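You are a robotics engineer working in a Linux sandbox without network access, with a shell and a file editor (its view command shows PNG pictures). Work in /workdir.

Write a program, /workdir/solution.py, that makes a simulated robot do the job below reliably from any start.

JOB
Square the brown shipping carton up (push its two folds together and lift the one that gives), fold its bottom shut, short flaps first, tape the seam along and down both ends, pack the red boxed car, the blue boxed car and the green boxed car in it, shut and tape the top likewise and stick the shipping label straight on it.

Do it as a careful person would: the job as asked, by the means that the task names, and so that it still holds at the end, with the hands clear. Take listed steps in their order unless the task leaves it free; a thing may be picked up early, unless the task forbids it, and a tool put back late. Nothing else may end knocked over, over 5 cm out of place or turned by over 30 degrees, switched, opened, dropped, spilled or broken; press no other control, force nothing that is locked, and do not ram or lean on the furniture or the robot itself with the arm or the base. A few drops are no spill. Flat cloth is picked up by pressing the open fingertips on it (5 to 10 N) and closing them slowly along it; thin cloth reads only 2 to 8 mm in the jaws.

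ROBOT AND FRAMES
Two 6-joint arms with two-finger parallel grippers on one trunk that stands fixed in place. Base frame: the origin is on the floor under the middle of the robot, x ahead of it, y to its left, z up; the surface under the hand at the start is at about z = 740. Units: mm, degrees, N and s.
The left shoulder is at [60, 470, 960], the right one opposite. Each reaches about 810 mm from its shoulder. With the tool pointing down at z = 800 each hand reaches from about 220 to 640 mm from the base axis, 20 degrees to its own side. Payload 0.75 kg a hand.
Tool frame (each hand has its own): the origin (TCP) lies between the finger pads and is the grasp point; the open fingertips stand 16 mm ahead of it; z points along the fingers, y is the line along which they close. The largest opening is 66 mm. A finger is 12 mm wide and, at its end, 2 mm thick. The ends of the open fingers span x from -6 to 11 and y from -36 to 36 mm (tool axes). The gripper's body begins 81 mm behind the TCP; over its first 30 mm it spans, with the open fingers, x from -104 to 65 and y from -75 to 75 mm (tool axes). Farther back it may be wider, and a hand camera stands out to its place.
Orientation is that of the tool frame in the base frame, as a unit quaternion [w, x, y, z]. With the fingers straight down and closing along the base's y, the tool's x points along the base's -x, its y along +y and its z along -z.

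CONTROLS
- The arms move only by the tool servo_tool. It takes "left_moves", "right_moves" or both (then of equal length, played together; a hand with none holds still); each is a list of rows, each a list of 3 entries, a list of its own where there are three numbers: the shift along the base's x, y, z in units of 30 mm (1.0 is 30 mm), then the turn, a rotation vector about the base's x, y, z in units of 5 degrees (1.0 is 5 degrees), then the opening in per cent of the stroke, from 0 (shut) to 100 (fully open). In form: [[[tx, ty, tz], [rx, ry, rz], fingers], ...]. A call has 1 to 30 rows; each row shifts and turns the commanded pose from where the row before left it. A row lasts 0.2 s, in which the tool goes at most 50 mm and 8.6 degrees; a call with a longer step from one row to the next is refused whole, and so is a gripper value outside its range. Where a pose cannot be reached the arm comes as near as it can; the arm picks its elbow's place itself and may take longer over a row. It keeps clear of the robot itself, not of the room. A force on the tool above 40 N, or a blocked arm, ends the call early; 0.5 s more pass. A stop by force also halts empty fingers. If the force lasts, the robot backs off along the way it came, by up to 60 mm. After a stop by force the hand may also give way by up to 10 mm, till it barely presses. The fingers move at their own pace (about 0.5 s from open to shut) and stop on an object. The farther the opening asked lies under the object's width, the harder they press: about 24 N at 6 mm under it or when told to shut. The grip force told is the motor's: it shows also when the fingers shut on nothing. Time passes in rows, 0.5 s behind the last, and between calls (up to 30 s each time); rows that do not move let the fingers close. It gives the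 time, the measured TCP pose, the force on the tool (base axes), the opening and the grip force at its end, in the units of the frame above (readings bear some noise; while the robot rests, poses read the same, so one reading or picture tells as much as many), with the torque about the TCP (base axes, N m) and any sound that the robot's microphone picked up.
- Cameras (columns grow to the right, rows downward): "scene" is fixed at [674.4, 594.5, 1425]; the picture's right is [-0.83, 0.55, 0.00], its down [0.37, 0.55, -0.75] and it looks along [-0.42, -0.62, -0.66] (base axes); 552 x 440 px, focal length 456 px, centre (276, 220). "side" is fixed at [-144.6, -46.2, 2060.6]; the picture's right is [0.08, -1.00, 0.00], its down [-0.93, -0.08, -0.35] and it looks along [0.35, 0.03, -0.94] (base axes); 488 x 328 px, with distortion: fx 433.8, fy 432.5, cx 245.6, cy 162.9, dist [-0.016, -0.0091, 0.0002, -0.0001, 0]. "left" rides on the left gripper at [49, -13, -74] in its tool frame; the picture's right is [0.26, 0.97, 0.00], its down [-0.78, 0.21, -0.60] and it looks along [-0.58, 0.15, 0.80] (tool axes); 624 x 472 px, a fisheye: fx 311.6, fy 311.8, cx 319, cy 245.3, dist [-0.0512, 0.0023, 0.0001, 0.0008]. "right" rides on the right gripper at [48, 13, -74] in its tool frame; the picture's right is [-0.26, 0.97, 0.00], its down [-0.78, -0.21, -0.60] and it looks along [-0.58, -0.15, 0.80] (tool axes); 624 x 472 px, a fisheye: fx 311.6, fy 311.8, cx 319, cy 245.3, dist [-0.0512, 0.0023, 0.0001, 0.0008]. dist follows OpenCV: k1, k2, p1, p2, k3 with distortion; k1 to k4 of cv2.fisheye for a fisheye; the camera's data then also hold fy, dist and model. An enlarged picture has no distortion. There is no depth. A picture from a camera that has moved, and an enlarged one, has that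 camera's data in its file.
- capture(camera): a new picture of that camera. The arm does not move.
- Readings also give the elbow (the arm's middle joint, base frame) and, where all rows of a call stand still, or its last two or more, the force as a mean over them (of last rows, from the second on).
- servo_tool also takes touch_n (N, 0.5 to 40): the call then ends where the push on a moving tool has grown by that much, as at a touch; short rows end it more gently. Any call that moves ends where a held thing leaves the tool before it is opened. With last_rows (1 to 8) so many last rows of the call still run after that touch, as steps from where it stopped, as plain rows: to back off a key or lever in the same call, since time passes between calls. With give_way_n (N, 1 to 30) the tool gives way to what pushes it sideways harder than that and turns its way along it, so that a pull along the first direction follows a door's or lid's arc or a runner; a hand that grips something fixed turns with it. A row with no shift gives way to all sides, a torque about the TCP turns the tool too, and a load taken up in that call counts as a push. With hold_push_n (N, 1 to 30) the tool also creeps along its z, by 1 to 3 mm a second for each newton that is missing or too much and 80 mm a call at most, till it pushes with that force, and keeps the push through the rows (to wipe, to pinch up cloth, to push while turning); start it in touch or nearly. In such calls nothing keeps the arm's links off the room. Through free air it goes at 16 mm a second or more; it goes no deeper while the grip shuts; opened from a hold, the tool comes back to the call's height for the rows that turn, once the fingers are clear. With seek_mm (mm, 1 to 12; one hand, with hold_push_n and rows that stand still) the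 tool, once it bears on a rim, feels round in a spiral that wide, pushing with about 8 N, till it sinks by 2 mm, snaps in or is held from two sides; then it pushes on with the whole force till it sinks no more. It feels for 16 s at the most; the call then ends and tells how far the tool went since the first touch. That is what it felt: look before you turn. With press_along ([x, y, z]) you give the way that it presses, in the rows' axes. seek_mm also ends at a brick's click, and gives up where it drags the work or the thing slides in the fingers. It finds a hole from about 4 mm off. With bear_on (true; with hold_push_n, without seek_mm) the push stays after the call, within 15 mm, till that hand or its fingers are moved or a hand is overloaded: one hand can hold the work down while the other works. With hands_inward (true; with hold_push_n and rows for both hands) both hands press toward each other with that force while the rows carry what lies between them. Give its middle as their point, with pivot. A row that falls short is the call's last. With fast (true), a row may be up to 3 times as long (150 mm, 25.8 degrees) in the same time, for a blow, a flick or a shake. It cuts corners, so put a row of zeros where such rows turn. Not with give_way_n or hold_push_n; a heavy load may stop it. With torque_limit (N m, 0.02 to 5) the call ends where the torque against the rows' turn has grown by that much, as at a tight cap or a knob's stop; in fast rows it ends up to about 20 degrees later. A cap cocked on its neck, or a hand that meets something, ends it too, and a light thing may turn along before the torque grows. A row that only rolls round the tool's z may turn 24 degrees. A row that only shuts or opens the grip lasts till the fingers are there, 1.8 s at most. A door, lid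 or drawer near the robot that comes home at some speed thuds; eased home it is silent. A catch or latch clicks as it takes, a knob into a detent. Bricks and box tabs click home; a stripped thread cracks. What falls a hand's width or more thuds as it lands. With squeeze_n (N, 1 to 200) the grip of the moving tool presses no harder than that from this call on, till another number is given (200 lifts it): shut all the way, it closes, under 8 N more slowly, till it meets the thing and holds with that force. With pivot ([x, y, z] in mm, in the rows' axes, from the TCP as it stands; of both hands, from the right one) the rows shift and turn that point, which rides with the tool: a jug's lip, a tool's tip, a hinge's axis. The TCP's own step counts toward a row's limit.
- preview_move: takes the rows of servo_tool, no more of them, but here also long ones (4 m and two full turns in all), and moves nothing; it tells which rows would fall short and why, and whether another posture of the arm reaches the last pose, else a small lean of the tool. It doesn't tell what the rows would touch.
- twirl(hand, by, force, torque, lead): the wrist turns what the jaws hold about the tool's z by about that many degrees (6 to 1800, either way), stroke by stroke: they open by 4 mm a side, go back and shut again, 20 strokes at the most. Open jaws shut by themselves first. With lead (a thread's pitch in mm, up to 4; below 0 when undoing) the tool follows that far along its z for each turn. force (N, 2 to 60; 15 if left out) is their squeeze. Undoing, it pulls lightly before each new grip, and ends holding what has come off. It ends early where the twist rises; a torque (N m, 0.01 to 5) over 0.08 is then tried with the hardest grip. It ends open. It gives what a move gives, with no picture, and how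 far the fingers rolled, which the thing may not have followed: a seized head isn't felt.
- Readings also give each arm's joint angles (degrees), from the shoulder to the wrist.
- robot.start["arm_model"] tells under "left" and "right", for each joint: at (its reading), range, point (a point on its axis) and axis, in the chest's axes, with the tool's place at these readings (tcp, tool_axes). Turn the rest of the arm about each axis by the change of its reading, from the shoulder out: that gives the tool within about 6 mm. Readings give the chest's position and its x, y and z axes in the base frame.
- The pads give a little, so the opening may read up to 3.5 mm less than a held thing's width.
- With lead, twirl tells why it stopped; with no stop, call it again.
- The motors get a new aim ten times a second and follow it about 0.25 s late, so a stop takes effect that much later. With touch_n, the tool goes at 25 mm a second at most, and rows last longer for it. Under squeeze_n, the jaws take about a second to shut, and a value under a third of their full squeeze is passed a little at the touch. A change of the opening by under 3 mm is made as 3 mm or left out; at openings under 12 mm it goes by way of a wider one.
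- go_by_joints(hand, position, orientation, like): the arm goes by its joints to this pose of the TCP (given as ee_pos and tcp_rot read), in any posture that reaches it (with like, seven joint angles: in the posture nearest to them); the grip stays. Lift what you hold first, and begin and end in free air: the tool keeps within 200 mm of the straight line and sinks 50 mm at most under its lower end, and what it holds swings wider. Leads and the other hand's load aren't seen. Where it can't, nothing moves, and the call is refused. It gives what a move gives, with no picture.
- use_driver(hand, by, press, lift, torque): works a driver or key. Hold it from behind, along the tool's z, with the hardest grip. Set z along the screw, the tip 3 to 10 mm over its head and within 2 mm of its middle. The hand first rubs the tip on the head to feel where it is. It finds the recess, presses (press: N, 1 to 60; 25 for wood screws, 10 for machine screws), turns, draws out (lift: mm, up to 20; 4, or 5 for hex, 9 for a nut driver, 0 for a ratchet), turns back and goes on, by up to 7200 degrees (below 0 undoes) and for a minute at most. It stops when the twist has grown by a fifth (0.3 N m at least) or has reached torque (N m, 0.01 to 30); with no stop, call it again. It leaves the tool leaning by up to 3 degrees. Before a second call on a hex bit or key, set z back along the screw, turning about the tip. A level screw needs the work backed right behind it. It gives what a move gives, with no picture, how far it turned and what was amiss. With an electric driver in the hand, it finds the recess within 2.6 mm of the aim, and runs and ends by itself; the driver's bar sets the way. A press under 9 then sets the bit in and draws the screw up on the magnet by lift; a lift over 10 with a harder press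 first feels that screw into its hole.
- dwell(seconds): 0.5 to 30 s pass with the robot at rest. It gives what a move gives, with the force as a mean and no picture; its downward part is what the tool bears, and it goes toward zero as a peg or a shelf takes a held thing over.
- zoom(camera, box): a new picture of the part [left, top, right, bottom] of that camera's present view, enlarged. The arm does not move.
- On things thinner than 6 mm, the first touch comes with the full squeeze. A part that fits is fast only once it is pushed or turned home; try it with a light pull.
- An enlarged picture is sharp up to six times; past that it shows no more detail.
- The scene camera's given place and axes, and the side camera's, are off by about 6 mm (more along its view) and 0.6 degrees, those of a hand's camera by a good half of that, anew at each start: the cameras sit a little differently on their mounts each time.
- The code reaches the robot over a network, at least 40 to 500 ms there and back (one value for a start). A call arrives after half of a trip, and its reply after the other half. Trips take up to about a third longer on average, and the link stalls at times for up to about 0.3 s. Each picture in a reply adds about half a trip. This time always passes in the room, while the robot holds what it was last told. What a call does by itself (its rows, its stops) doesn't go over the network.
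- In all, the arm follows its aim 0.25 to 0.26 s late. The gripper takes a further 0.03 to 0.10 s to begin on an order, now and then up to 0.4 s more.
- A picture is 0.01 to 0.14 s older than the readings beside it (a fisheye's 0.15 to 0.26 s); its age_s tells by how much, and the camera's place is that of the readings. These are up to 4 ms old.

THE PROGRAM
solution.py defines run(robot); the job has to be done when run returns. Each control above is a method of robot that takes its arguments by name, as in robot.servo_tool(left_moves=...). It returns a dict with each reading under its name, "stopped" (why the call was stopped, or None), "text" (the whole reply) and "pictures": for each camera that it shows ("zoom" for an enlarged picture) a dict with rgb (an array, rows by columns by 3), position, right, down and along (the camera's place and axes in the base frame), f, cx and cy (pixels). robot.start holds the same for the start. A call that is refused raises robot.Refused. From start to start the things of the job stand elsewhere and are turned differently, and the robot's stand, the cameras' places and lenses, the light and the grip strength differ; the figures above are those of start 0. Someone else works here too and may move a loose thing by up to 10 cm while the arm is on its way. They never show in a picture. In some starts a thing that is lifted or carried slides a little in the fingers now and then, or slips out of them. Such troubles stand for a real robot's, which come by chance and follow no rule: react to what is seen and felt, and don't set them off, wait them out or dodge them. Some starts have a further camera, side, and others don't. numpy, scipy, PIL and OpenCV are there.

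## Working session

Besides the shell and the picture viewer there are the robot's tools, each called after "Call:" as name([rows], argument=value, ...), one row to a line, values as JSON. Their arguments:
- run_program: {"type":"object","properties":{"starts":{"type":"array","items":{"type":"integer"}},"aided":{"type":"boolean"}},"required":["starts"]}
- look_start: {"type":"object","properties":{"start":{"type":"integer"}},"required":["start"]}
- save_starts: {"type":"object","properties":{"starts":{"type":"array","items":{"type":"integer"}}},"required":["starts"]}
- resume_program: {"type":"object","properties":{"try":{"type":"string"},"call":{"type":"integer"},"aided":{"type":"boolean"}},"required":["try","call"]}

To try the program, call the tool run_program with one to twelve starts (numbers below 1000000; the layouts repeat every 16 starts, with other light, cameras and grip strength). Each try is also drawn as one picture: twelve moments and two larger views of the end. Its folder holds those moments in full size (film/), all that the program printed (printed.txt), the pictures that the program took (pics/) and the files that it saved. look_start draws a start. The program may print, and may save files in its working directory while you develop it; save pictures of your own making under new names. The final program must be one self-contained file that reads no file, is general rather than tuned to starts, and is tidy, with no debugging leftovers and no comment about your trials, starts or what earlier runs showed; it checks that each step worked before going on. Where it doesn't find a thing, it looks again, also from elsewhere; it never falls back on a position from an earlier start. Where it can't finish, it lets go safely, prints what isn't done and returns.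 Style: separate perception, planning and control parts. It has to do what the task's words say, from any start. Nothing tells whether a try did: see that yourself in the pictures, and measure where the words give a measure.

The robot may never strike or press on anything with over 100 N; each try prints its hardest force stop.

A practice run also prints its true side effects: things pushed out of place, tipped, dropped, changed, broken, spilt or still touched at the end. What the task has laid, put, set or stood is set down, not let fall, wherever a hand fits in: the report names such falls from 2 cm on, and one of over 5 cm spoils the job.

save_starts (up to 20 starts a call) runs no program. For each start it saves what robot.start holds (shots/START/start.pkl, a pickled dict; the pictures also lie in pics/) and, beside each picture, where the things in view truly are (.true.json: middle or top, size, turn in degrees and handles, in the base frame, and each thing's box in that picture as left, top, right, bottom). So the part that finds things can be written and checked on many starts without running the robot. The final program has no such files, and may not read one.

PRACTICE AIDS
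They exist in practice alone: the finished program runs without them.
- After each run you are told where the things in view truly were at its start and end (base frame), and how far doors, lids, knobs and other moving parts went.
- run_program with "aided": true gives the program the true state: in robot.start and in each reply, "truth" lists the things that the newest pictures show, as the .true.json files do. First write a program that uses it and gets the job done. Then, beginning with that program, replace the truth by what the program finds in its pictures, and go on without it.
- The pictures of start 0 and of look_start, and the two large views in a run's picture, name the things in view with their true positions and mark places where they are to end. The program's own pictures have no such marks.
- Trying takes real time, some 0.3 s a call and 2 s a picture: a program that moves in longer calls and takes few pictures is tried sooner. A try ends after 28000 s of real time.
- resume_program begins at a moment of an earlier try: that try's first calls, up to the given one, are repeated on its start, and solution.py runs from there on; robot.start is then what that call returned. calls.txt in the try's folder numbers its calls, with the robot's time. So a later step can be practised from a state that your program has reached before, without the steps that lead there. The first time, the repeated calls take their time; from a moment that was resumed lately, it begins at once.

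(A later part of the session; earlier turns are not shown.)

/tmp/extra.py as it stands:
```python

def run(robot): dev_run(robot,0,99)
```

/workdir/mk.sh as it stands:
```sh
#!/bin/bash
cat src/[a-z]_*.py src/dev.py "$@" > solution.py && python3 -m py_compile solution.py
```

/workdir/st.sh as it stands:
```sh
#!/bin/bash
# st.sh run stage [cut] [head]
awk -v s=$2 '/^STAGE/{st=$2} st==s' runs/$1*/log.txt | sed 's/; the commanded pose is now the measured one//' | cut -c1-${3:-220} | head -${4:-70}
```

```bash
cd /workdir && ./st.sh 122_start82 12 230 62 | grep -v "heard: rip'"; echo; for r in 82 84; do grep -B6 -A8 "do not give" runs/122_start$r/log.txt | grep "push_folds 23[5-9]\|carton 0" | cut -c1-200; echo; done
```

```text
STAGE 12 taping the top call 626 clock 1366.6 cpu 267
  fit stayed tape 0630r (401,-333,740)-30 d [1.4 1.7 0. ] a0.77 err(10,-1,0) 1 tilt0
   do reach_for 2206 #631 (1,1,-1)
   do reach_for 2208 #633 (2,0,3)
   grip right 0 21.8 33.3N
   do lift 2219 #638 (4,2,5)
  fit carton_stayed card 0643l (383,-11,848)-31 d [ 2.2 -1.3  0.7] a0.82 
   do run_tape 2583 #644 (3,-4,0)
  chose best_slopes [108 32] 12
  fit in_hand tape 0650l,0651r (570,-96,959)160 d [ 1.5  1.5 -2.9  1.2] a0.66 err(42,12,-15) -1 tilt87
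  chose best_slopes [108 27] 12
   do roll 2588 #653 (0,-1,2) (0,-2,-1)
   do roll 2588 #658 (1,1,1) (15,-10,-1)
   do roll 2588 #660 (14,-11,1) (13,-12,2)
   do roll 2588 #662 (7,-8,-2) (3,-5,3)
  fit in_hand tape 0663r (545,-74,969)148 d [ 2.6 -0.  -0.1  1.5] a0.71 err(40,5,-15) -3 tilt89
   do roll 2588 #669 (3,-8,1) (5,-11,2) (7,-12,2) (4,-11,-1) (0,-6,-1) (0,-6,-1)
   do run_tape 2606 #670 (0,1,-2)
    ! 675 servo_tool  ['heard: rip, rip, rip']
    ! 676 servo_tool  ['heard: rip, rip']
   do roll 2588 #676 (0,-4,1) (0,0,4)
   do run_tape 2609 #677 (1,2,-3)
   do run_tape 2611 #681 (1,-4,0)
   do roll 2588 #686 (4,-1,5) (16,-8,10) (12,-7,8) (11,-6,13) (11,-6,13)
    ! 687 servo_tool stopped in row 4 (right hand): the force on the tool passed its limit at 40 N (the readings are from after the stop) []
  TROUBLE 687 stopped in row 4 (right hand): the force on the tool passed its limit at 40 N (the readings are from after the stop) @ run_tape:2613 roll_on_wall:2592 roll:2588 perf:2956 perform:1718
   do roll 2588 #687 (0,0,0)
    ! 689 servo_tool  ['heard: snap']
   grip left 25.0 25.1 0.1N
    ! 693 servo_tool stopped in row 4 (right hand): the force on the tool passed its limit at 40 N (the readings are from after the stop) []
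  TROUBLE 693 the right arm was stopped on its way: stopped in row 4 (right hand): the force on the tool passed its limit at 40 N (the readings are from after the stop) @ attempt:2131 lay_gun_down:2508 set_down:2225 begin:1776 go:
   do set_down 2229 #699 (0,1,-1)
   do set_down 2237 #701 (0,1,0)
  carton 0704l,0706r (374,-5,848)-29 d (-7,4,0) (90,90,80,90) skew0 a0.75 | bbf=90 btf=90.3 fbf=90 ftf=90.2 lbf=89.7 ltf=90 lw=90 rbf=89.7 rtf=90 err(2,1) 2
  vote taped tape 0704l,0706r 0.97
  vote taped tape 0708l -0.95
  fit stayed tape 0713r (404,-336,740)-30 d [ 4.4 -0.9  0.2] a0.74 err(11,-1,0) 1 tilt0
   do reach_for 2206 #714 (0,0,-1)
   do reach_for 2208 #716 (1,0,0)
   grip right 0 21.8 33.5N
   do lift 2219 #718 (1,-1,1)
  fit carton_stayed card 0723l (376,-6,848)-31 d [ 1.4 -1.  -1.6] a0.83 
   do run_tape 2583 #724 (4,-4,0)
  chose best_slopes [108 32] 12
  fit in_hand tape 0730l,0731r (564,-85,958)169 d [ 1.8  1.9 -3.7  1. ] a0.60 err(41,16,-16) 1 tilt86
  chose best_slopes [108 27] 10
   do roll 2588 #733 (1,2,0) (0,1,-3)
   do roll 2588 #738 (0,1,2) (14,-11,0)
   do roll 2588 #740 (14,-10,4) (14,-10,-1)
   do roll 2588 #742 (8,-6,-1) (3,-2,1)
  fit in_hand tape 0743r (541,-65,970)153 d [ 2.5  0.4 -0.1  1.3] a0.62 err(40,7,-15) -1 tilt89

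   do push_folds 2359 #109 (0,1,-1)/(0,0,1) (0,1,0)/(1,-1,0)
   do push_folds 2361 #114 (0,0,0)/(0,1,-1) (0,-1,0)/(0,1,-1)
   do push_folds 2366 #115 (0,0,-1)/(-2,-3,-2)
   do push_folds 2368 #124 (-3,-4,0)/(1,2,1) (-3,2,-1)/(-1,0,1) (-2,1,0)/(-1,0,0) (0,2,0)/(-1,3,3) (-1,1,0)/(-5,8,2) (0,0,0)/(-12,15,3)
   do push_folds 2370 #131 (0,0,0)/(-12,15,2) (-1,0,0)/(-5,6,2) (-1,0,0)/(-2,1,1) (-1,-1,0)/(1,-1,0) (-2,-1,-1)/(1,-2,-1) (-2,-2,0)/(1,0,1) (-1,3,0)/(0,-2,2)
  carton 0135l,0137r (355,70,746)-82 d (-2,3,0) (0,0,0,0) skew88 a0.82 | lw=2 err(3,-70) 1
   do push_folds 2359 #146 (0,-1,0)/(0,0,0) (-1,-2,-3)/(1,-2,-1)
   do push_folds 2361 #151 (1,1,0)/(-2,-1,-3) (0,1,0)/(-1,0,-1)
   do push_folds 2366 #152 (0,1,0)/(-1,0,0)

   do push_folds 2359 #115 (1,0,0)/(-2,0,0) (1,0,2)/(-2,0,0)
   do push_folds 2361 #118 (0,0,-2)/(0,-1,-1) (-1,0,-1)/(0,-1,-1)
   do push_folds 2366 #119 (-1,0,0)/(0,-1,-1)
   do push_folds 2368 #128 (-4,-5,0)/(0,2,2) (-2,1,-1)/(-2,0,1) (-1,2,0)/(-1,1,3) (-1,1,-1)/(-2,4,3) (-2,-1,0)/(-2,7,4) (-4,-5,0)/(-6,12,6)
   do push_folds 2370 #135 (-5,-5,0)/(-6,12,5) (-5,-5,-1)/(-3,2,1) (-4,-4,-1)/(-2,-2,0) (-2,-2,-1)/(-1,-3,1) (-1,0,0)/(0,-1,1) (-2,-1,0)/(0,1,2) (1,3,0)/(0,-2,2)
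  carton 0139l,0141r (332,-8,746)-96 d (0,3,0) (0,0,0,0) skew88 a0.82 | lw=2 err(-16,-68) 0
   do push_folds 2359 #150 (-1,0,-1)/(0,0,0) (-1,0,3)/(-1,0,-1)
   do push_folds 2361 #155 (0,1,-1)/(-2,-2,-2) (0,1,-1)/(-2,-2,-1)
   do push_folds 2366 #156 (1,1,-2)/(-1,-1,0)
```

```bash
cd /workdir && ./st.sh 122_start84 12 200 110 | grep -v "heard: rip'" | grep -v "do reach_for\|do lift\|do set_down\|grip right\|fit stayed"
```

```text
STAGE 12 taping the top call 661 clock 1600.3 cpu 248
  fit carton_stayed card 0673l (381,-33,848)-32 d [ 2.6 -2.2 -0.3] a0.83 
   do run_tape 2583 #674 (2,-1,0)
  chose best_slopes [115 27] 12
  fit in_hand tape 0680l,0681r (576,-128,951)159 d [ 1.5  2.6 -4.  -0.2] a0.57 err(30,13,-13) -0 tilt86
  chose best_slopes [115 27] 12
   do roll 2588 #683 (0,0,5) (0,-1,-1)
    ! 686 servo_tool  ['heard: rip, snap, rip']
   do roll 2588 #686 (2,0,7) (13,-9,4)
    ! 687 servo_tool  ['heard: snap, rip']
   do roll 2588 #688 (15,-10,5) (15,-11,2)
   do roll 2588 #690 (8,-9,0) (5,-6,4)
  fit in_hand tape 0691r (552,-103,958)151 d [ 3.3 -0.7 -0.9  1.7] a0.65 err(30,6,-15) 3 tilt90
    ! 696 servo_tool  ['heard: rip, rip']
   do roll 2588 #697 (5,-7,3) (6,-9,2) (8,-10,4) (5,-10,1) (1,-4,1) (1,-4,1)
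   do run_tape 2606 #698 (-1,1,3)
    ! 703 servo_tool  ['heard: rip, rip, rip']
    ! 704 servo_tool  ['heard: rip, rip, rip']
   do roll 2588 #704 (3,-2,1) (3,2,4)
   do run_tape 2609 #705 (1,2,-2)
   do run_tape 2611 #709 (1,-5,0)
   do roll 2588 #714 (5,3,5) (15,-5,10) (13,-4,10) (11,-2,11) (11,-3,12)
   do roll 2588 #716 (5,0,11) (-4,6,7)
   do roll 2588 #718 (-8,3,3) (-8,4,3)
    ! 722 servo_tool  ['heard: snap']
   do roll 2588 #722 (6,-3,9) (4,0,9) (3,-2,9) (4,0,8)
   do run_tape 2615 #723 (1,0,1)
  heard False
  carton 0732l,0734r (375,-24,848)-31 d (-3,7,0) (90,93,80,91) skew-1 a0.75 | bbf=90 btf=90.3 fbf=90 ftf=90.2 lbf=89.7 ltf=90 lw=89.9 rbf=89.7 rtf=90 err(0,2) 0
  vote taped tape 0732l,0734r 0.71
  vote taped tape 0736l 0.95
  vote taped tape 0738r 0.95
  fit carton_stayed card 0753l (379,-27,848)-31 d [ 3.2 -3.5  0.3] a0.85 
   do run_tape 2583 #754 (2,-1,0)
  chose best_slopes [115 27] 10
  fit in_hand tape 0760l,0761r (574,-119,951)161 d [ 1.2  3.1 -4.2  0.8] a0.60 err(31,13,-14) 1 tilt86
  chose best_slopes [115 27] 12
    ! 762 servo_tool stopped in row 2 (right hand): the force on the tool passed its limit at 40 N (the readings are from after the stop) []
  TROUBLE 762 stopped in row 2 (right hand): the force on the tool passed its limit at 40 N (the readings are from after the stop) @ tape:2532 run_tape:2597 roll:2588 perf:2956 perform:1718
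   do roll 2588 #762 (0,0,0)
  carton 0778l,0780r (382,-31,848)-31 d (6,-7,0) (90,88,80,90) skew1 a0.74 | bbf=90.1 btf=90.3 fbf=90 ftf=90.3 lbf=89.7 ltf=90 lw=90 rbf=89.7 rtf=90 err(3,1) 1
  vote taped tape 0778l,0780r 0.99
  vote taped tape 0778l 0.95
  vote taped tape 0782r 0.95
  fit carton_stayed card 0797l (380,-30,848)-31 d [-2.1  0.1 -0.3] a0.86 
   do run_tape 2583 #798 (2,-3,0)
  chose best_slopes [115 27] 12
  fit in_hand tape 0804l,0805r (582,-124,948)161 d [ 1.2  2.3 -4.   0.3] a0.63 err(31,14,-14) 1 tilt86
  chose best_slopes [115 27] 12
   do roll 2588 #807 (1,1,4) (-1,1,0)
   do roll 2588 #809 (2,1,6) (13,-8,1)
   do roll 2588 #811 (13,-9,2) (13,-9,0)
   do roll 2588 #813 (8,-9,-3) (4,-4,2)
  fit in_hand tape 0814r (560,-101,963)149 d [ 0.3 -0.1  0.1  2.2] a0.67 err(31,7,-14) -0 tilt90
    ! 819 servo_tool  ['heard: rip, rip']
   do roll 2588 #820 (6,-7,0) (4,-7,1) (6,-7,3) (2,-7,0) (0,-2,0) (1,-2,0)
   do run_tape 2606 #821 (0,0,1)
    ! 823 servo_tool  ['heard: rip, rip, rip']
    ! 824 servo_tool  ['heard: rip, rip, rip']
   do roll 2588 #824 (0,1,-1) (0,5,2)
   do run_tape 2609 #825 (0,0,-1)
   do run_tape 2611 #826 (1,-4,-1)
   do roll 2588 #831 (0,4,3) (15,-3,8) (9,-1,8) (9,-1,10) (7,-1,9)
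   do roll 2588 #833 (2,2,11) (-4,7,7)
   do roll 2588 #835 (-7,4,3) (-8,4,3)
    ! 839 servo_tool  ['heard: snap']
   do roll 2588 #839 (3,-2,4) (2,0,8) (3,0,7) (2,2,7)
   do run_tape 2615 #840 (0,0,2)
  heard True
  carton 0848l,0850r (377,-26,848)-30 d (-4,5,0) (90,90,80,90) skew-0 a0.73 | bbf=90 btf=90.3 fbf=90 ftf=90.2 lbf=89.7 ltf=90 lw=90 rbf=89.7 rtf=90 err(0,2) 1
  vote taped tape 0848l,0850r 0.69
  vote taped tape 0852l 0.95
  vote taped tape 0854r 0.95
```

```bash
cd /workdir && ls && wc -l src/*.py && ls runs | tail -15 && cat x.sh sm.sh st.sh
```

```text
H.pkl
__pycache__
cal1.py
cal2.py
cal3.py
col.py
dr.sh
dry.py
ed.py
ev.sh
exp
fr.py
fr2.py
fr3.py
lay.py
layouts.pkl
m.png
m2.png
mk.sh
mont.py
old
pf.py
pics
r4.py
r5.py
r6.py
r7.py
r8.py
runs
shots
show.sh
sl.sh
sm.sh
solution.py
src
st.sh
start0
t1.py
t10.py
t11.py
t12.py
t13.py
t2.py
t3.py
t4.py
t5.py
t6.py
t7.py
t8.py
t9.py
tl.py
tp.py
tv.py
v1.py
v2.py
x.sh
   247 src/a_geom.py
    80 src/b_cam.py
   208 src/c_perc.py
   272 src/d_shape.py
   185 src/dev.py
   157 src/f_space.py
    61 src/g_post.py
   510 src/h_plan.py
   329 src/k_ctrl.py
   208 src/m_look.py
   780 src/p_job.py
  3037 total
117_start70
117_start71
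117_start73
117_start74
117_start75
118_start74
119_start74
120_start75
121_start71
122_start80
122_start81
122_start82
122_start83
122_start84
122_start85
#!/bin/bash
# x.sh first last [ck] [python line] : build solution.py for a dev run
if [ -n "$3" ]; then ck=",ck='$3'"; fi
printf "%s\ndef run(robot): dev_run(robot,$1,$2$ck)\n" "$4" > /tmp/extra.py; ./mk.sh /tmp/extra.py
#!/bin/bash
# sm.sh prefix : troubles and outcome of runs
for d in runs/$1*; do echo "== $d $(tail -1 $d/log.txt | cut -c1-120)"; awk '/^STAGE/{st=$2} /TROUBLE|^    !/{print "  s" st, $0}' $d/log.txt | grep -v "heard: \(rip\|a rip\)" | sed 's/; the commanded pose is now the measured one//; s/_run_code:88 <module>:74//' | cut -c1-${2:-200} | head -${3:-14}; done
#!/bin/bash
# st.sh run stage [cut] [head]
awk -v s=$2 '/^STAGE/{st=$2} st==s' runs/$1*/log.txt | sed 's/; the commanded pose is now the measured one//' | cut -c1-${3:-220} | head -${4:-70}
```

```bash
cd /workdir && mkdir -p old/v122 && cp src/*.py old/v122/ && cat src/p_job.py | head -420
```

```text
# ---------------------------------------------------------------- the job

BOTH_HANDS = {"left": 50, "right": 50}
# Two fingertips on one side and one on the other all bear, however the hands are aligned.
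THREE_POINTS = {"left": 42, "right": 12}
DRAGGING_HANDS = {"left": 14, "right": 14}
PULLING_HAND = {"left": 24}
HOOKING = 56
LONG_FLAP_HANDS = {"right": 0, "left": 50}
FOLDING_STATIONS = stations((380, 405, 355, 430), (10, -25, 40, -60), (-108, -96, -120), RIM_ON_FLAPS)
RAISING_STATIONS = stations((380, 355, 405, 330), (10, -25, 45, -60), (-92, -80, -104), RIM_ON_FLAPS)
TURNING_STATIONS = stations((385, 365, 405), (-15, -45, 15), (-8, -20, 6), 0)
PACKING_STATIONS = (stations((405, 430, 380), (10, 40, -20), (-115, -125), RIM_ON_BOTTOM)
                    + stations((370, 340, 400), (10, 40, -20), (10, 0), RIM_ON_BOTTOM))
TAPING_STATIONS = stations((350, 335, 365, 380), (-55, -35, -70, -15, 5), (-30, -34, -26, -21), RIM_ON_FLAPS)


def needed(choice, failure="it is out of reach"):
    """The option that was chosen; it is trouble if none would do."""
    option, _ = choice
    if option is None:
        raise Trouble(failure)
    return option


class Job:
    def __init__(self, robot):
        self.rig = Rig(robot)
        self.watch = Watch(self.rig)
        self.grips = {}
        self.carried = {}
        self.held = None
        self.gun_home = self.gun_stand = self.gun_left_at = None
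        self.drags, self.springback = 0, SPRINGBACK

    def stages(self):
        return [("finding the things", self.watch.survey),
                ("making room", self.make_room),
                ("squaring the carton up", self.square_up),
                ("folding the bottom's short flaps", self.fold_short_flaps),
                ("folding the bottom's long flaps", self.fold_long_flaps),
                ("taping the bottom", self.tape),
                ("turning the carton over", self.turn_over),
                *[(f"packing the {name}", partial(self.pack, name)) for name in CARS],
                ("folding the top's short flaps", self.fold_short_flaps),
                ("folding the top's long flaps", self.fold_long_flaps),
                ("taping the top", self.tape),
                ("sticking the label on", self.stick_label),
                ("putting the gun back", self.return_gun)]

    # ------------------------------------------------------------ what the stages share

    def attempt(self, act, tries=3):
        """Act, and after trouble get clear and act again."""
        for left in reversed(range(tries)):
            try:
                return act()
            except Trouble:
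                if not left:
                    raise
                self.get_clear()

    def achieve(self, act, done, failure):
        """Work on the carton and look at it, till it is as wanted."""
        for _ in range(3):
            try:
                act()
            except Trouble as trouble:
                failure = str(trouble)
                self.get_clear()
            self.watch.see_carton()
            if done(self.watch.carton):
                return
        raise Trouble(failure)

    def get_clear(self):
        """Open the empty hands, note what has been lost, and draw back."""
        for side, arm in self.rig.arms.items():
            if len(arm.burden) and arm.opening < arm.grip + 2:
                arm.hold()
            if not len(arm.burden) and arm.grip < max(10, arm.opening - 2):
                self.rig.grip(side, arm.opening + 25)
        self.rig.back_off(*SIDES)
        for side, arm in 2 * list(self.rig.arms.items()):
            if self.rig.room(side).gaps(arm.posture).min() < 0:
                self.rig.back_off(side)

    def carton_room(self, carton, *rims):
        return self.rig.clearance([carton_box(carton._replace(rim=rim)) for rim in rims], ("carton",))

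    def best_drag(self, start, goal, spots):
        return choose([((spot, lean), abs(lean - 20) / 5) for spot in spots for lean in (20, 10, 32, 45)],
                      lambda way: self.rig.ease(dragging_steps(start, goal, *way), DRAGGING_HANDS, ("carton", "table")))

    def dragging(self, start, goal, spots):
        return dragging_steps(start, goal, *needed(self.best_drag(start, goal, spots)))

    def at_carton(self, plan, grips, nose=TIP_MIDDLE):
        """Bring the hands to the start of the steps that plan gives, and see that the carton is still there."""
        rig, watch = self.rig, self.watch
        for side in grips:
            if not len(rig.arms[side].burden):
                rig.arms[side].nose = nose
        for _ in range(3):
            steps = plan(watch.carton)
            rig.begin(steps, grips, ("carton", "table"))
            views = [rig.look(side) for side in grips if not len(rig.arms[side].burden)]
            if watch.carton_stayed(views or watch.look_from("right", watch.carton.rim.p, 360, 45, toward=-90)):
                return steps
            if not watch.carton_moved():
                break
        steps = plan(watch.carton)
        rig.begin(steps, grips, ("carton", "table"))
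        return steps

    def best_grip(self, name, place, grips, opening):
        side = THINGS[name].side
        return choose(grips, lambda grip: self.rig.ease(
            taking_steps(side, place, grip), {side: opening}, (name, "table")))

    def reach_for(self, name, grips, opening):
        """Put the fingers round a thing, by the best of the grips."""
        rig, watch, side = self.rig, self.watch, THINGS[name].side
        rig.arms[side].hold()
        before = None
        for _ in range(4):
            place = watch.places[name]
            grip = needed(self.best_grip(name, place, grips, opening), f"the {name} is out of reach")
            rig.begin(taking_steps(side, place, grip), {side: opening}, (name, "table"))
            if watch.stayed(name) or before and within(place, before, 5, 3):
                steps = taking_steps(side, watch.places[name], grip)
                rig.perform(steps[:1])
                rig.settle(side, within=1)
                rig.perform(steps[1:2], lag=12)
                rig.settle(side)
                self.grips[name] = grip
                return
            before = place
            watch.find(name)
        raise Trouble(f"the {name} does not stay put")

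    def lift(self, name):
        self.watch.forget(name)
        self.carried[THINGS[name].side] = name
        self.rig.perform(taking_steps(THINGS[name].side, self.watch.places[name], self.grips[name])[2:])

    def set_down(self, name, place, opening):
        """Lower a held thing onto the table; where the robot's body bars the way, a little farther out."""
        rig, side = self.rig, THINGS[name].side
        arm = rig.arms[side]
        rig.begin(setting_steps(side, place, self.grips[name]), {side: arm.grip}, ("table",), pace=0.7)
        arm.nose = TIP_MIDDLE
        for place in (place.shifted(outward, 0, 0) for outward in (0, 8, 16)):
            steps = setting_steps(side, place, self.grips[name])
            rig.perform([steps[1]._replace(pushes={side: -3 * EZ})], lag=80)
            if arm.lag()[2] > -10:
                break
        else:
            raise Trouble(f"the {name} does not come down on the table")
        arm.hold()
        rig.move(grips={side: opening}, pushes={side: np.zeros(3)}, rest=2)
        self.watch.note(name, place)
        rig.perform(steps[:1])

    def let_go(self):
        """Put back what the hands hold, and take them clear."""
        self.get_clear()
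        for side, name in self.carried.items():
            if len(self.rig.arms[side].burden):
                self.set_down(name, self.watch.places[name], GUN_OPENING if name == "gun" else STROKE)
        self.rig.park(*SIDES)

    # ------------------------------------------------------------ squaring

    def make_room(self):
        """Lay the gun aside if it is where the carton will be worked on."""
        rig, watch = self.rig, self.watch
        for name in CARS:
            watch.find(name)
        watch.find("feeder")
        work = Carton(TAPING_STATIONS[0][0], RIM_ON_FLAPS, np.zeros(4))

        def rate(stand):
            yield 2 * rig.clearance(gun_boxes(stand).values(), ("gun", "carton")) - 10
            yield 2 * rig.clearance(gun_boxes(stand).values(), ("gun", "robot", "feeder")) - 10
            yield min(np.linalg.norm(stand.at(x, 0, 0)[:2] - work.rim.p[:2]) for x in (-157, 0, 150)) - 170
            yield self.ease_at_gun(taking_steps("right", stand, GUN_GRIPS[0][0]),
                                   {**rig.room("right", ("gun", "table")).boxes, "work": carton_box(work)})

        self.gun_home = self.gun_left_at = watch.find("gun")
        stands = [(stand, cost + 10) for stand, cost in stations(
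            range(260, 500, 35), range(-440, -290, 35), range(-170, 11, 20), 0, self.gun_home)
            if stand.at(GUN_BALLS[:, :3])[:, 1].min() > -480]
        stand, _ = choose(stands + [(self.gun_home, 0)], rate)
        if stand not in (None, self.gun_home):
            self.gun_stand = stand
            self.attempt(self.lay_gun_down)

    def square_up(self):
        """Open the flat carton, stand it up and bend it square; each look tells what is still to do."""
        watch = self.watch
        for _ in range(14):
            tube = watch.carton
            try:
                if tube.rim.z[2] > 0.9:
                    self.bend_square()
                elif tube.skew < 55 and self.best_raising(tube)[1] > 0:
                    self.stand_up()
                elif tube.skew < 81 or not self.drag_flat_carton():
                    self.push_folds()
            except Trouble:
                self.get_clear()
            watch.see_carton()
            if watch.carton.rim.z[2] > 0.9 and abs(watch.carton.skew) < 5:
                watch.square = True
                return
            if tube.rim.z[2] > 0.9 and abs(watch.carton.skew) < 20:
                self.springback += watch.carton.skew * np.sign(tube.skew)
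        raise Trouble("it does not stand square")

    def rate_standing(self, tube, rim):
        standing = tube._replace(rim=rim)
        yield self.carton_room(standing._replace(skew=SPRINGBACK), rim)
        yield from self.rig.ease(sum(bending_steps(standing, SPRINGBACK), []), BOTH_HANDS)
        yield 6 + min(self.rig.ease(short_flap_steps(rim)[0], BOTH_HANDS))

    def best_standing(self, tube):
        """Where the lying carton is best stood up."""
        middle = lowest_wall(tube) @ FLAT_TO_MIDDLE
        return choose([(rim, cost + abs(rim.p[1] - middle.p[1]) / 40) for rim, cost in RAISING_STATIONS],
                      partial(self.rate_standing, tube))[0]

    def best_raising(self, tube, place=None):
        """The place, the hand, and its dip and slant for standing the lying carton up."""
        def rate(way):
            yield room
            yield from self.rig.ease(sum(raising_steps(tube, *way), []), {way[1]: HOOKING})

        place = place or self.best_standing(tube) or RAISING_STATIONS[0][0]
        room = 12 + self.carton_room(tube, tipped(tube, 32).rim)
        return choose([((place, *way), cost) for way, cost in RAISINGS], rate)

    def rate_opening(self, flat, angle, place, standing):
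        steps = feeling_steps(flat) + sum(opening_steps(flat, angle, place), [])
        yield from self.rig.ease(steps, THREE_POINTS, ("carton", "table"))
        yield self.best_raising(lying_tube(place, 90 - SPRINGBACK), standing)[1]

    def drag_flat_carton(self):
        """Drag the flat carton to where it is best opened and stood up; false if it lies well already."""
        rig, watch = self.rig, self.watch
        here = lowest_wall(watch.carton) @ FLAT_TO_MIDDLE
        standing = self.best_standing(lying_tube(lowest_wall(watch.carton), 90 - SPRINGBACK))

        def flat_at(middle):
            return lying_tube(middle @ FLAT_TO_MIDDLE.inv(), FLAT_ANGLE)

        def rate(middle):
            flat = middle @ FLAT_TO_MIDDLE.inv()
            if middle is not here:
                yield 8 + self.carton_room(watch.carton, *[flat_at(each).rim for each in between(here, middle, 5)[1:]])
            yield from self.rate_opening(flat, FLAT_ANGLE, flat, standing)
            if middle is not here:
                yield self.best_drag(here, middle, FLAT_SPOTS)[1]

        places = stations(range(385, 480, 22), range(-110, 101, 30), range(-106, -73, 8), here.p[2] - TABLE, here)
        goal, _ = choose([(place, 6 + 6 * self.drags + cost / 2) for place, cost in places] + [(here, 0)], rate, 14)
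        if goal in (None, here):
            return False
        self.drags += 1
        steps = self.at_carton(lambda tube: self.dragging(lowest_wall(tube) @ FLAT_TO_MIDDLE, goal, FLAT_SPOTS),
                               DRAGGING_HANDS, BACK_EDGE)
        watch.expect(flat_at(goal))
        rig.perform(steps, lag=40)
        return True

    def push_folds(self):
        """Push the lying carton's folds together and lift the one that gives; it springs back to half open."""
        rig, watch = self.rig, self.watch
        steps = self.at_carton(lambda tube: feeling_steps(lowest_wall(tube)), THREE_POINTS, CAMERA_EDGE)
        flat, angle = lowest_wall(watch.carton), 90 - watch.carton.skew
        standing = self.best_standing(lying_tube(flat, 90 - SPRINGBACK))
        places = stations((410, 440), (0, 50, 100), (-92, -82), 0, flat)
        place = needed(choose([(place, 10 + cost) for place, cost in places] + [(flat, 0)],
                              lambda place: self.rate_opening(flat, angle, place, standing), 8))
        rig.perform(steps[:2])
        rig.settle(*SIDES, within=1)
        rig.perform(steps[2:])
        lifts = {side: -arm.lag()[2] for side, arm in rig.arms.items()}
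        if max(lifts.values()) > 6.5:
            raise Trouble("a hand came down on it")
        giving, opening = (lifted(steps, lifts) for steps in opening_steps(flat, angle, place))
        rig.perform(giving[:1])
        rig.settle(*SIDES, within=0.6)
        rig.perform(giving[1:], lag=22)
        if (rig.left.lag() - rig.right.lag()) @ unit(rig.right.tip - rig.left.tip) > 9:
            rig.perform(giving[::-1])
            raise Trouble("its folds do not give")
        watch.expect(lying_tube(place, 90 - SPRINGBACK))
        rig.perform(opening[:4])
        rig.dwell(30)
        rig.perform(opening[4:])

    def stand_up(self):
        rig, watch = self.rig, self.watch
        way = needed(self.best_raising(watch.carton))
        place, side, *_ = way
        self.at_carton(lambda tube: sum(raising_steps(tube, *way), []), {side: HOOKING})
        hooking, carrying = raising_steps(watch.carton, *way)
        rig.perform(hooking, lag=12)
        rig.arms[side].grip = 0
        rig.perform(carrying[:1])
        if not 0.5 < rig.grip(side, 0) < 8:
            raise Trouble("the flap is not between the fingers")
        watch.expect(watch.carton._replace(rim=place))
        rig.perform(carrying[1:-1])
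        rig.grip(side, 40)
        rig.perform(carrying[-1:])

    def bend_square(self):
        rig, watch = self.rig, self.watch
        past = np.clip(self.springback, 25, 56)
        self.station_carton(RAISING_STATIONS, lambda rim: self.rate_standing(watch.carton, rim))
        self.at_carton(lambda tube: sum(bending_steps(tube, past), []), BOTH_HANDS)
        round_flaps, bending, away = bending_steps(watch.carton, past)
        rig.perform(round_flaps[:2], lag=12)
        rig.left.grip = rig.right.grip = 0
        rig.perform(round_flaps[2:])
        if not all(0.5 < rig.grip(side, 0) < 8 for side in SIDES):
            raise Trouble("a flap is not between the fingers")
        watch.expect(watch.carton._replace(skew=0.0))
        rig.perform(bending)
        rig.left.grip = rig.right.grip = 36
        rig.perform(away)

    # ------------------------------------------------------------ folding

    def best_pinch(self, carton, goal):
        return choose(FLAP_PINCHES, lambda pinch: self.rig.ease(sliding_steps(carton, goal, *pinch), {"right": 45}))

    def station_carton(self, places, rate_work):
        """Slide the carton to the place where the next work is easiest, unless it stands well already."""
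        rig, watch = self.rig, self.watch
        watch.carton = facing(watch.carton, heading(-60))

        def rate(rim):
            carton = watch.carton
            if rim is not carton.rim:
                yield 8 + self.carton_room(carton, *between(carton.rim, rim, 5)[1:])
            yield from rate_work(rim)
            if rim is not carton.rim:
                yield self.best_pinch(carton, rim)[1]

        def best_place():
            lowered = [(Pose(vec(*rim.p[:2], watch.carton.rim.p[2]), rim.R), cost + 9) for rim, cost in places]
            return choose(lowered + [(watch.carton.rim, 0)], rate)

        def slide(goal):
            steps = self.at_carton(
                lambda carton: sliding_steps(carton, goal, *needed(self.best_pinch(carton, goal))), {"right": 45})
            rig.perform(steps[1:2])
            if rig.grip("right", 0) < 0.5:
                raise Trouble("the flap is not between the fingers")
            watch.expect(watch.carton._replace(rim=goal))
            rig.perform(steps[2:-1])
            rig.settle("right", within=2)
            rig.grip("right", 40)
            rig.perform(steps[-1:])

        for _ in range(3):
            place = needed(best_place(), "there is no room for it")
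            if place is watch.carton.rim:
                return
            rig.park("left")
            self.achieve(partial(slide, place), lambda carton: within(carton.rim, place, 40, 15), "it does not slide")

    def fold_short_flaps(self):
        rig, watch = self.rig, self.watch

        def fold():
            steps = self.at_carton(
                lambda carton: short_flap_steps(carton.rim, min(0, *carton.flaps[::2]))[0], BOTH_HANDS)
            rig.perform(steps[:-1])
            rig.perform(steps[-1:], lag=14)
            rig.dwell(10)
            rig.perform(short_flap_steps(watch.carton.rim)[1])
            watch.expect(with_flaps(watch.carton, False, 80))

        self.station_carton(FOLDING_STATIONS, lambda rim: rig.ease(short_flap_steps(rim)[0], BOTH_HANDS))
        self.achieve(fold, lambda carton: min(carton.flaps[::2]) > 75, "a short flap stays up")

    def fold_long_flaps(self):
        rig, watch = self.rig, self.watch

        def rate(rim):
            slopes, room = self.best_slopes(rim, HANGING_GUN)
            yield room + 4 - GUN_SLOPES.get(slopes, 0)
            yield from rig.ease(one_hand("left", [behind_the_gun(rim, 40), behind_the_gun(rim, 3)]), {"left": 0})
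            yield from rig.ease(sum(long_flap_steps(rim, -20)[:2], []), LONG_FLAP_HANDS)
            yield self.ease_at_gun(taking_steps("right", watch.places["gun"], GUN_GRIPS[0][0]),
                                   {"carton": carton_box(watch.carton._replace(rim=rim, flaps=np.full(4, 50)))})

        def plan(carton):
            bearing, shut, _ = long_flap_steps(carton.rim, min(0, *carton.flaps[1::2]))
            return bearing + shut

        def fold():
            rig.perform(self.at_carton(plan, LONG_FLAP_HANDS)[:7])
            rim = watch.carton.rim
            for _ in range(9):
                rig.dwell(6)
                if (rig.right.lag() - rig.left.lag()) @ rim.y < -3:
                    break
            _, shut, away = long_flap_steps(rim)
            rig.perform(shut, lag=20)
            rig.dwell(8)
            rig.perform(away)
            watch.expect(with_flaps(watch.carton, True, 53))
```

```bash
cd /workdir && sed -n 420,780p src/p_job.py
```

```text
        self.station_carton(TAPING_STATIONS, rate)
        self.achieve(fold, lambda carton: min(carton.flaps[1::2]) > 35, "a long flap stays up")

    # ------------------------------------------------------------ taping

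    def return_gun(self):
        if self.gun_stand:
            self.gun_stand = None
            self.attempt(self.lay_gun_down)
        self.rig.park(*SIDES)

    def lay_gun_down(self):
        """Lay the gun on its stand if it has one, else where it belongs."""
        if not len(self.rig.right.burden):
            self.take_gun()
        self.set_down("gun", self.gun_stand or self.best_home(self.watch.carton)[0] or self.gun_home, GUN_OPENING)
        self.gun_left_at = None if self.gun_stand else self.watch.places["gun"]

    def best_home(self, carton):
        """The place, close to where the gun lay at first, at which it is easiest to set down beside the carton."""
        boxes = {**self.rig.room("right", ("table", "gun")).boxes, "carton": carton_box(carton)}
        places = [(self.gun_home.shifted(shift * heading(way)).turned(EZ, swing), shift / 4 + abs(swing) / 3)
                  for shift, way in [(0, 0), *product((15, 30), range(0, 360, 60))] for swing in (0, -9, 9, -18, 18)]
        return choose(places, lambda place: [
            self.ease_at_gun(setting_steps("right", place, self.grips["gun"]), boxes),
            2 * self.gun_room(boxes).block_gaps(placed(place, GUN_BALLS)).min()])

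    def gun_room(self, boxes):
        return Room("right", self.rig.right.errors, hand_balls("right", GUN_OPENING), boxes)

    def ease_at_gun(self, steps, boxes):
        """The room that the hand has among these blocks, as it takes or lays the gun."""
        return self.gun_room(boxes).best_posture(track(steps, "right"), self.rig.right.posture)[1]

    def tape(self):
        """Lay strips, each with a fresh grip, till one is both heard and seen to be whole."""
        for push in (10, 12, 10):
            self.attempt(self.take_gun)
            try:
                heard = self.run_tape(push)
            except Trouble:
                heard = False
                self.rig.back_off("right", by=100)
                self.get_clear()
            self.attempt(self.lay_gun_down)
            self.watch.see_carton()
            seen = min(self.watch.carton.flaps[1::2]) > 65 and self.watch.taped()
            if heard and seen:
                return
        if not (heard or seen):
            raise Trouble("the tape does not hold")

    def hold_gun(self, held):
        self.held = held
        self.rig.right.hold(placed(held, GUN_BALLS), (0.25, held.at(10, 10, 25)), held.at(ROLLER))

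    def take_gun(self):
        self.reach_for("gun", GUN_GRIPS, GUN_OPENING)
        if self.gun_left_at and not within(self.watch.places["gun"], self.gun_left_at, 25, 15):
            self.gun_home = self.watch.places["gun"]
        self.gun_left_at = None
        if not 17 < self.rig.grip("right", 0) < 36:
            raise Trouble("the gun's handle is not between the fingers")
        self.hold_gun(HANGING_GUN)
        self.lift("gun")
        if not 17 < self.rig.right.opening < 27:
            self.set_down("gun", self.watch.places["gun"], GUN_OPENING)
            raise Trouble("the gun sits askew between the fingers")

    def best_slopes(self, rim, held):
        hand = np.concatenate([hand_balls("right", 22), placed(held, GUN_BALLS)])

        def rate(slopes):
            poses = track(gun_steps(rim, held, sum(tape_stroke(*slopes), [])), "right")
            yield self.rig.best_posture("right", poses, ("carton", "gun"), hand)[1]

        return choose(GUN_SLOPES.items(), rate, 12)

    def best_stroke(self, rim, push):
        return tape_stroke(*needed(self.best_slopes(rim, self.held), "the seam is out of reach"), push)

    def see_gun_in_hand(self, *cameras):
        views = [self.rig.look(camera) for camera in cameras]
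        self.hold_gun(self.watch.in_hand("right", GUN, self.held, PINCH, (3, 0, 4, 0, 6, 3), views) or self.held)

    def run_tape(self, push):
        """Lay a strip up the far end, along the seam and down the near end; true if it is heard to run unbroken."""
        rig, watch, arm = self.rig, self.watch, self.rig.right
        self.at_carton(lambda carton: one_hand("left", [over_both_flaps(carton.rim, h) for h in (65, 3)]), {"left": 54})
        rim = watch.carton.rim
        rig.perform(one_hand("left", [over_both_flaps(rim, 3)], -19 * EZ, 30))
        watch.expect(with_flaps(watch.carton, True, 90))

        def roll(part, left=None, raised=0.0):
            rig.sounds = ""
            rig.perform(gun_steps(rim.shifted(0, 0, raised), self.held, part, left), lag=38)
            return rig.sounds

        def roll_on_wall(onto, along, left):
            return roll(onto, left), roll(along, left, roller_sunk(arm.pose @ self.held, arm.lag(), rim))

        rig.begin(gun_steps(rim, self.held, sum(self.best_stroke(rim, push), [])), {"right": 0}, pace=0.7)
        self.see_gun_in_hand(*SIDES)
        stroke = self.best_stroke(rim, push)
        roll(stroke.before_far)
        rig.settle("right")
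        far = roll_on_wall(stroke.onto_far, stroke.up_far, 3.5 * rim.x - 22 * EZ)
        between_walls = roll(stroke.off_far, -19 * EZ)
        if "rip" not in far[1]:
            raise Trouble("the tape does not catch")
        self.see_gun_in_hand("right")
        between_walls += roll(stroke.onto_top)

        rig.perform(one_hand("left", [over_both_flaps(rim, 53, -95)], np.zeros(3), 120))
        rig.begin(one_hand("left", [behind_the_gun(rim, 60).shifted(80 * rim.y), behind_the_gun(rim, 3)]), {"left": 0})
        between_walls += roll(stroke.along_top)
        rig.perform(one_hand("left", [behind_the_gun(rim, 30)], speed=100))
        rig.settle("left")
        rig.perform(one_hand("left", [behind_the_gun(rim, 3)], -16 * EZ, 30))
        between_walls += roll(stroke.to_edge, -19 * EZ)
        near = roll_on_wall(stroke.onto_near, stroke.down_near, -3.5 * rim.x - 22 * EZ)
        roll(stroke.tear_off, -19 * EZ)
        rig.perform(one_hand("left", [rig.left.aim.advanced(-60)], np.zeros(3), 120))
        return "rip" in near[1] and "snap" not in far[1] + between_walls + near[0]

    # ------------------------------------------------------------ turning over

    def turn_over(self):
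        rig, watch = self.rig, self.watch
        rim = watch.carton.rim
        body = set_on_table(Pose(rim.p, rim.R @ rot_y(180)))
        watch.know(open_carton(body))

        def rate(way):
            (lying, *first), (upright, *second) = turning_over(body, *way)
            yield 8 + self.carton_room(watch.carton, lying @ BODY_TO_RIM, upright @ BODY_TO_RIM)
            yield from rig.ease(quarter_turn(body, lying, *first), THREE_POINTS)
            yield from rig.ease(quarter_turn(lying, upright, *second), THREE_POINTS)

        def roll(goal, *press):
            steps = self.at_carton(
                lambda carton: quarter_turn(carton.rim @ BODY_TO_RIM.inv(), goal, *press), THREE_POINTS)
            watch.expect(open_carton(goal))
            rig.perform(steps)

        def spread():
            rig.perform(self.at_carton(lambda carton: spreading_steps(carton.rim), BOTH_HANDS, BACK_EDGE))
            watch.expect(with_flaps(watch.carton, True, -20))

        ways = [((station, sense), cost) for sense in (1, -1) for station, cost in TURNING_STATIONS]
        way = needed(choose(ways, rate), "there is no room for it")
        for goal, *press in turning_over(body, *way):
            self.achieve(partial(roll, goal, *press), lambda carton: carton.rim.z @ goal.z > 0.9, "it does not roll")
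        watch.carton = facing(watch.carton, heading(-60))
        self.achieve(spread, lambda carton: max(carton.flaps[1::2]) < -8, "its flaps do not spread")
        rig.park("right")

    # ------------------------------------------------------------ packing

    def pack(self, name):
        for _ in range(5):
            try:
                self.pack_car(name)
            except Trouble:
                self.let_go()
            if self.watch.in_carton(name):
                return
        raise Trouble("it does not get into the carton")

    def take_car(self, name, grips):
        """Pick a car up; returns its frame in the tool's, and its size as it lies."""
        rig, arm = self.rig, self.rig.left
        self.reach_for(name, grips, STROKE)
        if not 38 < rig.grip("left", 34) < 62:
            raise Trouble(f"the {name} is not between the fingers")
        held = self.grips[name].level.inv()
        arm.hold(Box(held, CAR).balls(), (0.06, held.p))
        self.lift(name)
        size = CAR if arm.opening > 46 else CAR[[0, 2, 1]]
        return held @ Pose((0, 0, (size[2] - CAR[2]) / 2)), size

    def shift_car(self, name):
        """Move a car to where the hand can take it as it must for packing."""
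        rig, here = self.rig, self.watch.places[name]

        def rate(place):
            yield rig.clearance([Box(place, CAR)], ()) - 12
            yield from rig.ease(setting_steps("left", place, self.grips[name]), {"left": STROKE}, ("table",))
            yield self.best_grip(name, place, PACKING_GRIPS, STROKE)[1]

        self.take_car(name, SHIFTING_GRIPS)
        places = stations(range(300, 580, 45), range(190, 430, 45), yaw_of(here.x) + np.arange(-90, 91, 30),
                          CAR[2] / 2, here)
        self.set_down(name, choose([(place, cost / 3) for place, cost in places], rate)[0] or here, STROKE)

    def pull_car(self, name):
        """Drag a car that the fingers can't get round to where they can."""
        rig, here = self.rig, self.watch.places[name]

        def rate(way):
            yield 8 + rig.clearance([Box(frame, CAR) for frame in between(here, way[0], 4)[1:]], (name,))
            yield from rig.ease(pulling_steps(here, *way), PULLING_HAND, (name,))
            yield self.best_grip(name, way[0], SHIFTING_GRIPS, STROKE)[1]

        ways = [((here.shifted(mm * heading(bearing)), *pull), mm / 25 + cost)
                for mm in (60, 100, 140) for bearing in range(0, 360, 30) for pull, cost in PULLS]
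        way = needed(choose(ways, rate, 12), f"the {name} is out of reach")
        rig.left.nose = CAMERA_EDGE
        rig.begin(pulling_steps(here, *way), PULLING_HAND, (name,))
        if self.watch.stayed(name):
            rig.perform(pulling_steps(self.watch.places[name], *way), lag=40)
            self.watch.note(name, way[0])

    def pack_car(self, name):
        rig, watch, number = self.rig, self.watch, list(CARS).index(name)

        def rate(rim):
            for later in range(number, 3):
                steps = packing_steps(watch.carton._replace(rim=rim), CAR, later, PACKING_GRIPS[0][0].level.inv())
                yield from rig.ease(steps, {"left": STROKE}, ("carton", "table"))

        self.station_carton(PACKING_STATIONS, rate)
        rig.park("right")
        for _ in range(3):
            if self.best_grip(name, watch.find(name), PACKING_GRIPS, STROKE)[1] >= 3:
                break
            if self.best_grip(name, watch.places[name], SHIFTING_GRIPS, STROKE)[1] >= 0:
                self.shift_car(name)
            else:
                self.pull_car(name)
        self.stow_car(name, number, *self.take_car(name, PACKING_GRIPS))

    def stow_car(self, name, number, held, size):
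        rig, watch, arm = self.rig, self.watch, self.rig.left
        inward = held @ Pose(R=rot_z(0 if held.x[0] > 0 else 180))

        def check_hold(mm, degrees):
            seen = watch.in_hand("left", car_shape(CARS[name], size), inward, inward.local(vec(0, 0, 6)),
                                 (4, 0, 3, 0, 12, 0), [rig.look("left")])
            if seen is None or not within(seen, inward, mm, degrees):
                raise Trouble(f"the {name} slips in the fingers")

        check_hold(12, 8)
        steps = self.at_carton(lambda carton: packing_steps(carton, size, number, inward), {"left": arm.grip})
        try:
            rig.perform(steps[1:2])
            rig.settle("left")
            check_hold(30, 14)
            rig.perform(steps[2:], lag=20)
        except Trouble:
            rig.move(steps[0].hands, speed=60)
            raise
        arm.hold()
        rig.grip("left", STROKE if number < 2 else arm.opening + 7)
        rig.perform(one_hand("left", [arm.aim.advanced(-25), steps[0].hands["left"]], speed=90))

    # ------------------------------------------------------------ the label

    def best_labelling(self, rim):
        """The hand's slant and the side of its camera with which the label is best taken and laid."""
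        def rate(way):
            laying = laying_steps(label_seat(rim), label_hand(0, *way).inv())
            yield from self.rig.ease(laying + leaving_steps(label_seat(rim), laying[-1].hands["right"]), {"right": 14})
            yield self.best_grip("feeder", self.watch.places["feeder"], label_grips(*way), 22)[1]

        return choose([((slant, camera), abs(slant) / 8) for slant in range(-12, 43, 6) for camera in (1, -1)], rate)

    def place_shut_carton(self):
        """Drag the carton to where it can be labelled and is clear of the gun's place, unless it stands so."""
        rig, watch = self.rig, self.watch

        def rate(rim):
            here = watch.carton.rim
            if rim is not here:
                yield 8 + self.carton_room(watch.carton, *between(here, rim, 4)[1:])
            if self.gun_stand:
                yield self.best_home(watch.carton._replace(rim=rim))[1]
            yield from rig.ease(dabbing_steps(rim, DABS[0]) + dabbing_steps(rim, DABS[-1]), {"left": 44})
            yield self.best_labelling(rim)[1]
            if rim is not here:
                yield self.best_drag(here, rim, TOP_SPOTS)[1]

        def drag(goal):
            steps = self.at_carton(lambda carton: self.dragging(carton.rim.advanced(2), goal.advanced(2), TOP_SPOTS),
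                                   DRAGGING_HANDS, BACK_EDGE)
            watch.expect(watch.carton._replace(rim=goal))
            rig.perform(steps, lag=40)

        for _ in range(3):
            places = stations((360, 330, 400), (60, 20, 100, 140), (-55, -40, -70), RIM_ON_BOTTOM)
            goal, _ = choose([(rim, cost + 12) for rim, cost in places] + [(watch.carton.rim, 0)], rate)
            if goal in (None, watch.carton.rim):
                return
            self.achieve(partial(drag, goal), lambda carton: True, "it does not slide")

    def stick_label(self):
        rig, watch = self.rig, self.watch
        self.place_shut_carton()
        held = self.attempt(self.take_label)
        rim = watch.carton.rim
        seat = label_seat(rim)
        laying = laying_steps(seat, held)
        rig.perform(laying[:2])
        rig.settle("right", within=1)
        rig.perform(laying[2:])
        rig.right.hold()

        rig.begin(one_hand("left", [on_label(rim, DABS[0], 50), on_label(rim, DABS[-1], 0)]), {"left": 44})
        rig.perform(dabbing_steps(rim, DABS[0])[:-1])
        rig.grip("right", 14)
        rig.perform(leaving_steps(seat, laying[-1].hands["right"]))
        rig.park("right")
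        rig.perform(dabbing_steps(rim, DABS[0])[-1:] + sum((dabbing_steps(rim, along) for along in DABS[1:]), []))
        rig.back_off("left")
        straight = watch.label_lies(seat)
        rig.park("left")
        if not straight:
            raise Trouble("it is not seen to lie straight")

    def take_label(self):
        """Bring the label from the feeder to above its seat; returns its frame in the tool's."""
        rig, watch = self.rig, self.watch
        way = needed(self.best_labelling(watch.carton.rim))
        held = label_hand(0, *way).inv()
        if not len(rig.right.burden):
            rig.park("left")
            watch.find("feeder")
            self.reach_for("feeder", label_grips(*way), 22)
            rig.grip("right", 0)
            rig.perform([taking_steps("right", watch.places["feeder"], self.grips["feeder"])[2]._replace(speed=40)])
            rig.right.hold(placed(held, LABEL_BALLS))
        for _ in range(3):
            seat = label_seat(watch.carton.rim)
            rig.begin(laying_steps(seat, held), {"right": 0}, pace=0.6)
            views = watch.look_from("left", seat.at(0, 0, 30), 270, 65)
            seen = watch.in_hand("right", LABEL, drooping(held), LABEL_PINCH, (3, 3, 0, 6, 0, 3), views)
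            if watch.carton_stayed(views) or not watch.carton_moved():
                break
        if seen is None:
            rig.right.hold()
            raise Trouble("it is not between the fingers")
        slip = held.inv() @ seen
        twist = yaw_of(slip.x)
        return held @ Pose(slip.at(LABEL_PINCH), rot_z(twist * ramp(abs(twist), 3, 9))) @ Pose(-LABEL_PINCH)


def run(robot):
    job = Job(robot)
    stages = job.stages()
    for number, (name, stage) in enumerate(stages):
        try:
            stage()
        except Exception as trouble:
            print(f"Gave up {name}: {trouble}. Not done: " + "; ".join(name for name, _ in stages[number:]))
            try:
                job.let_go()
            except Exception as further:
                print(f"The hands are not clear: {further}")
            return
    print("The carton is packed, taped and labelled.")
```

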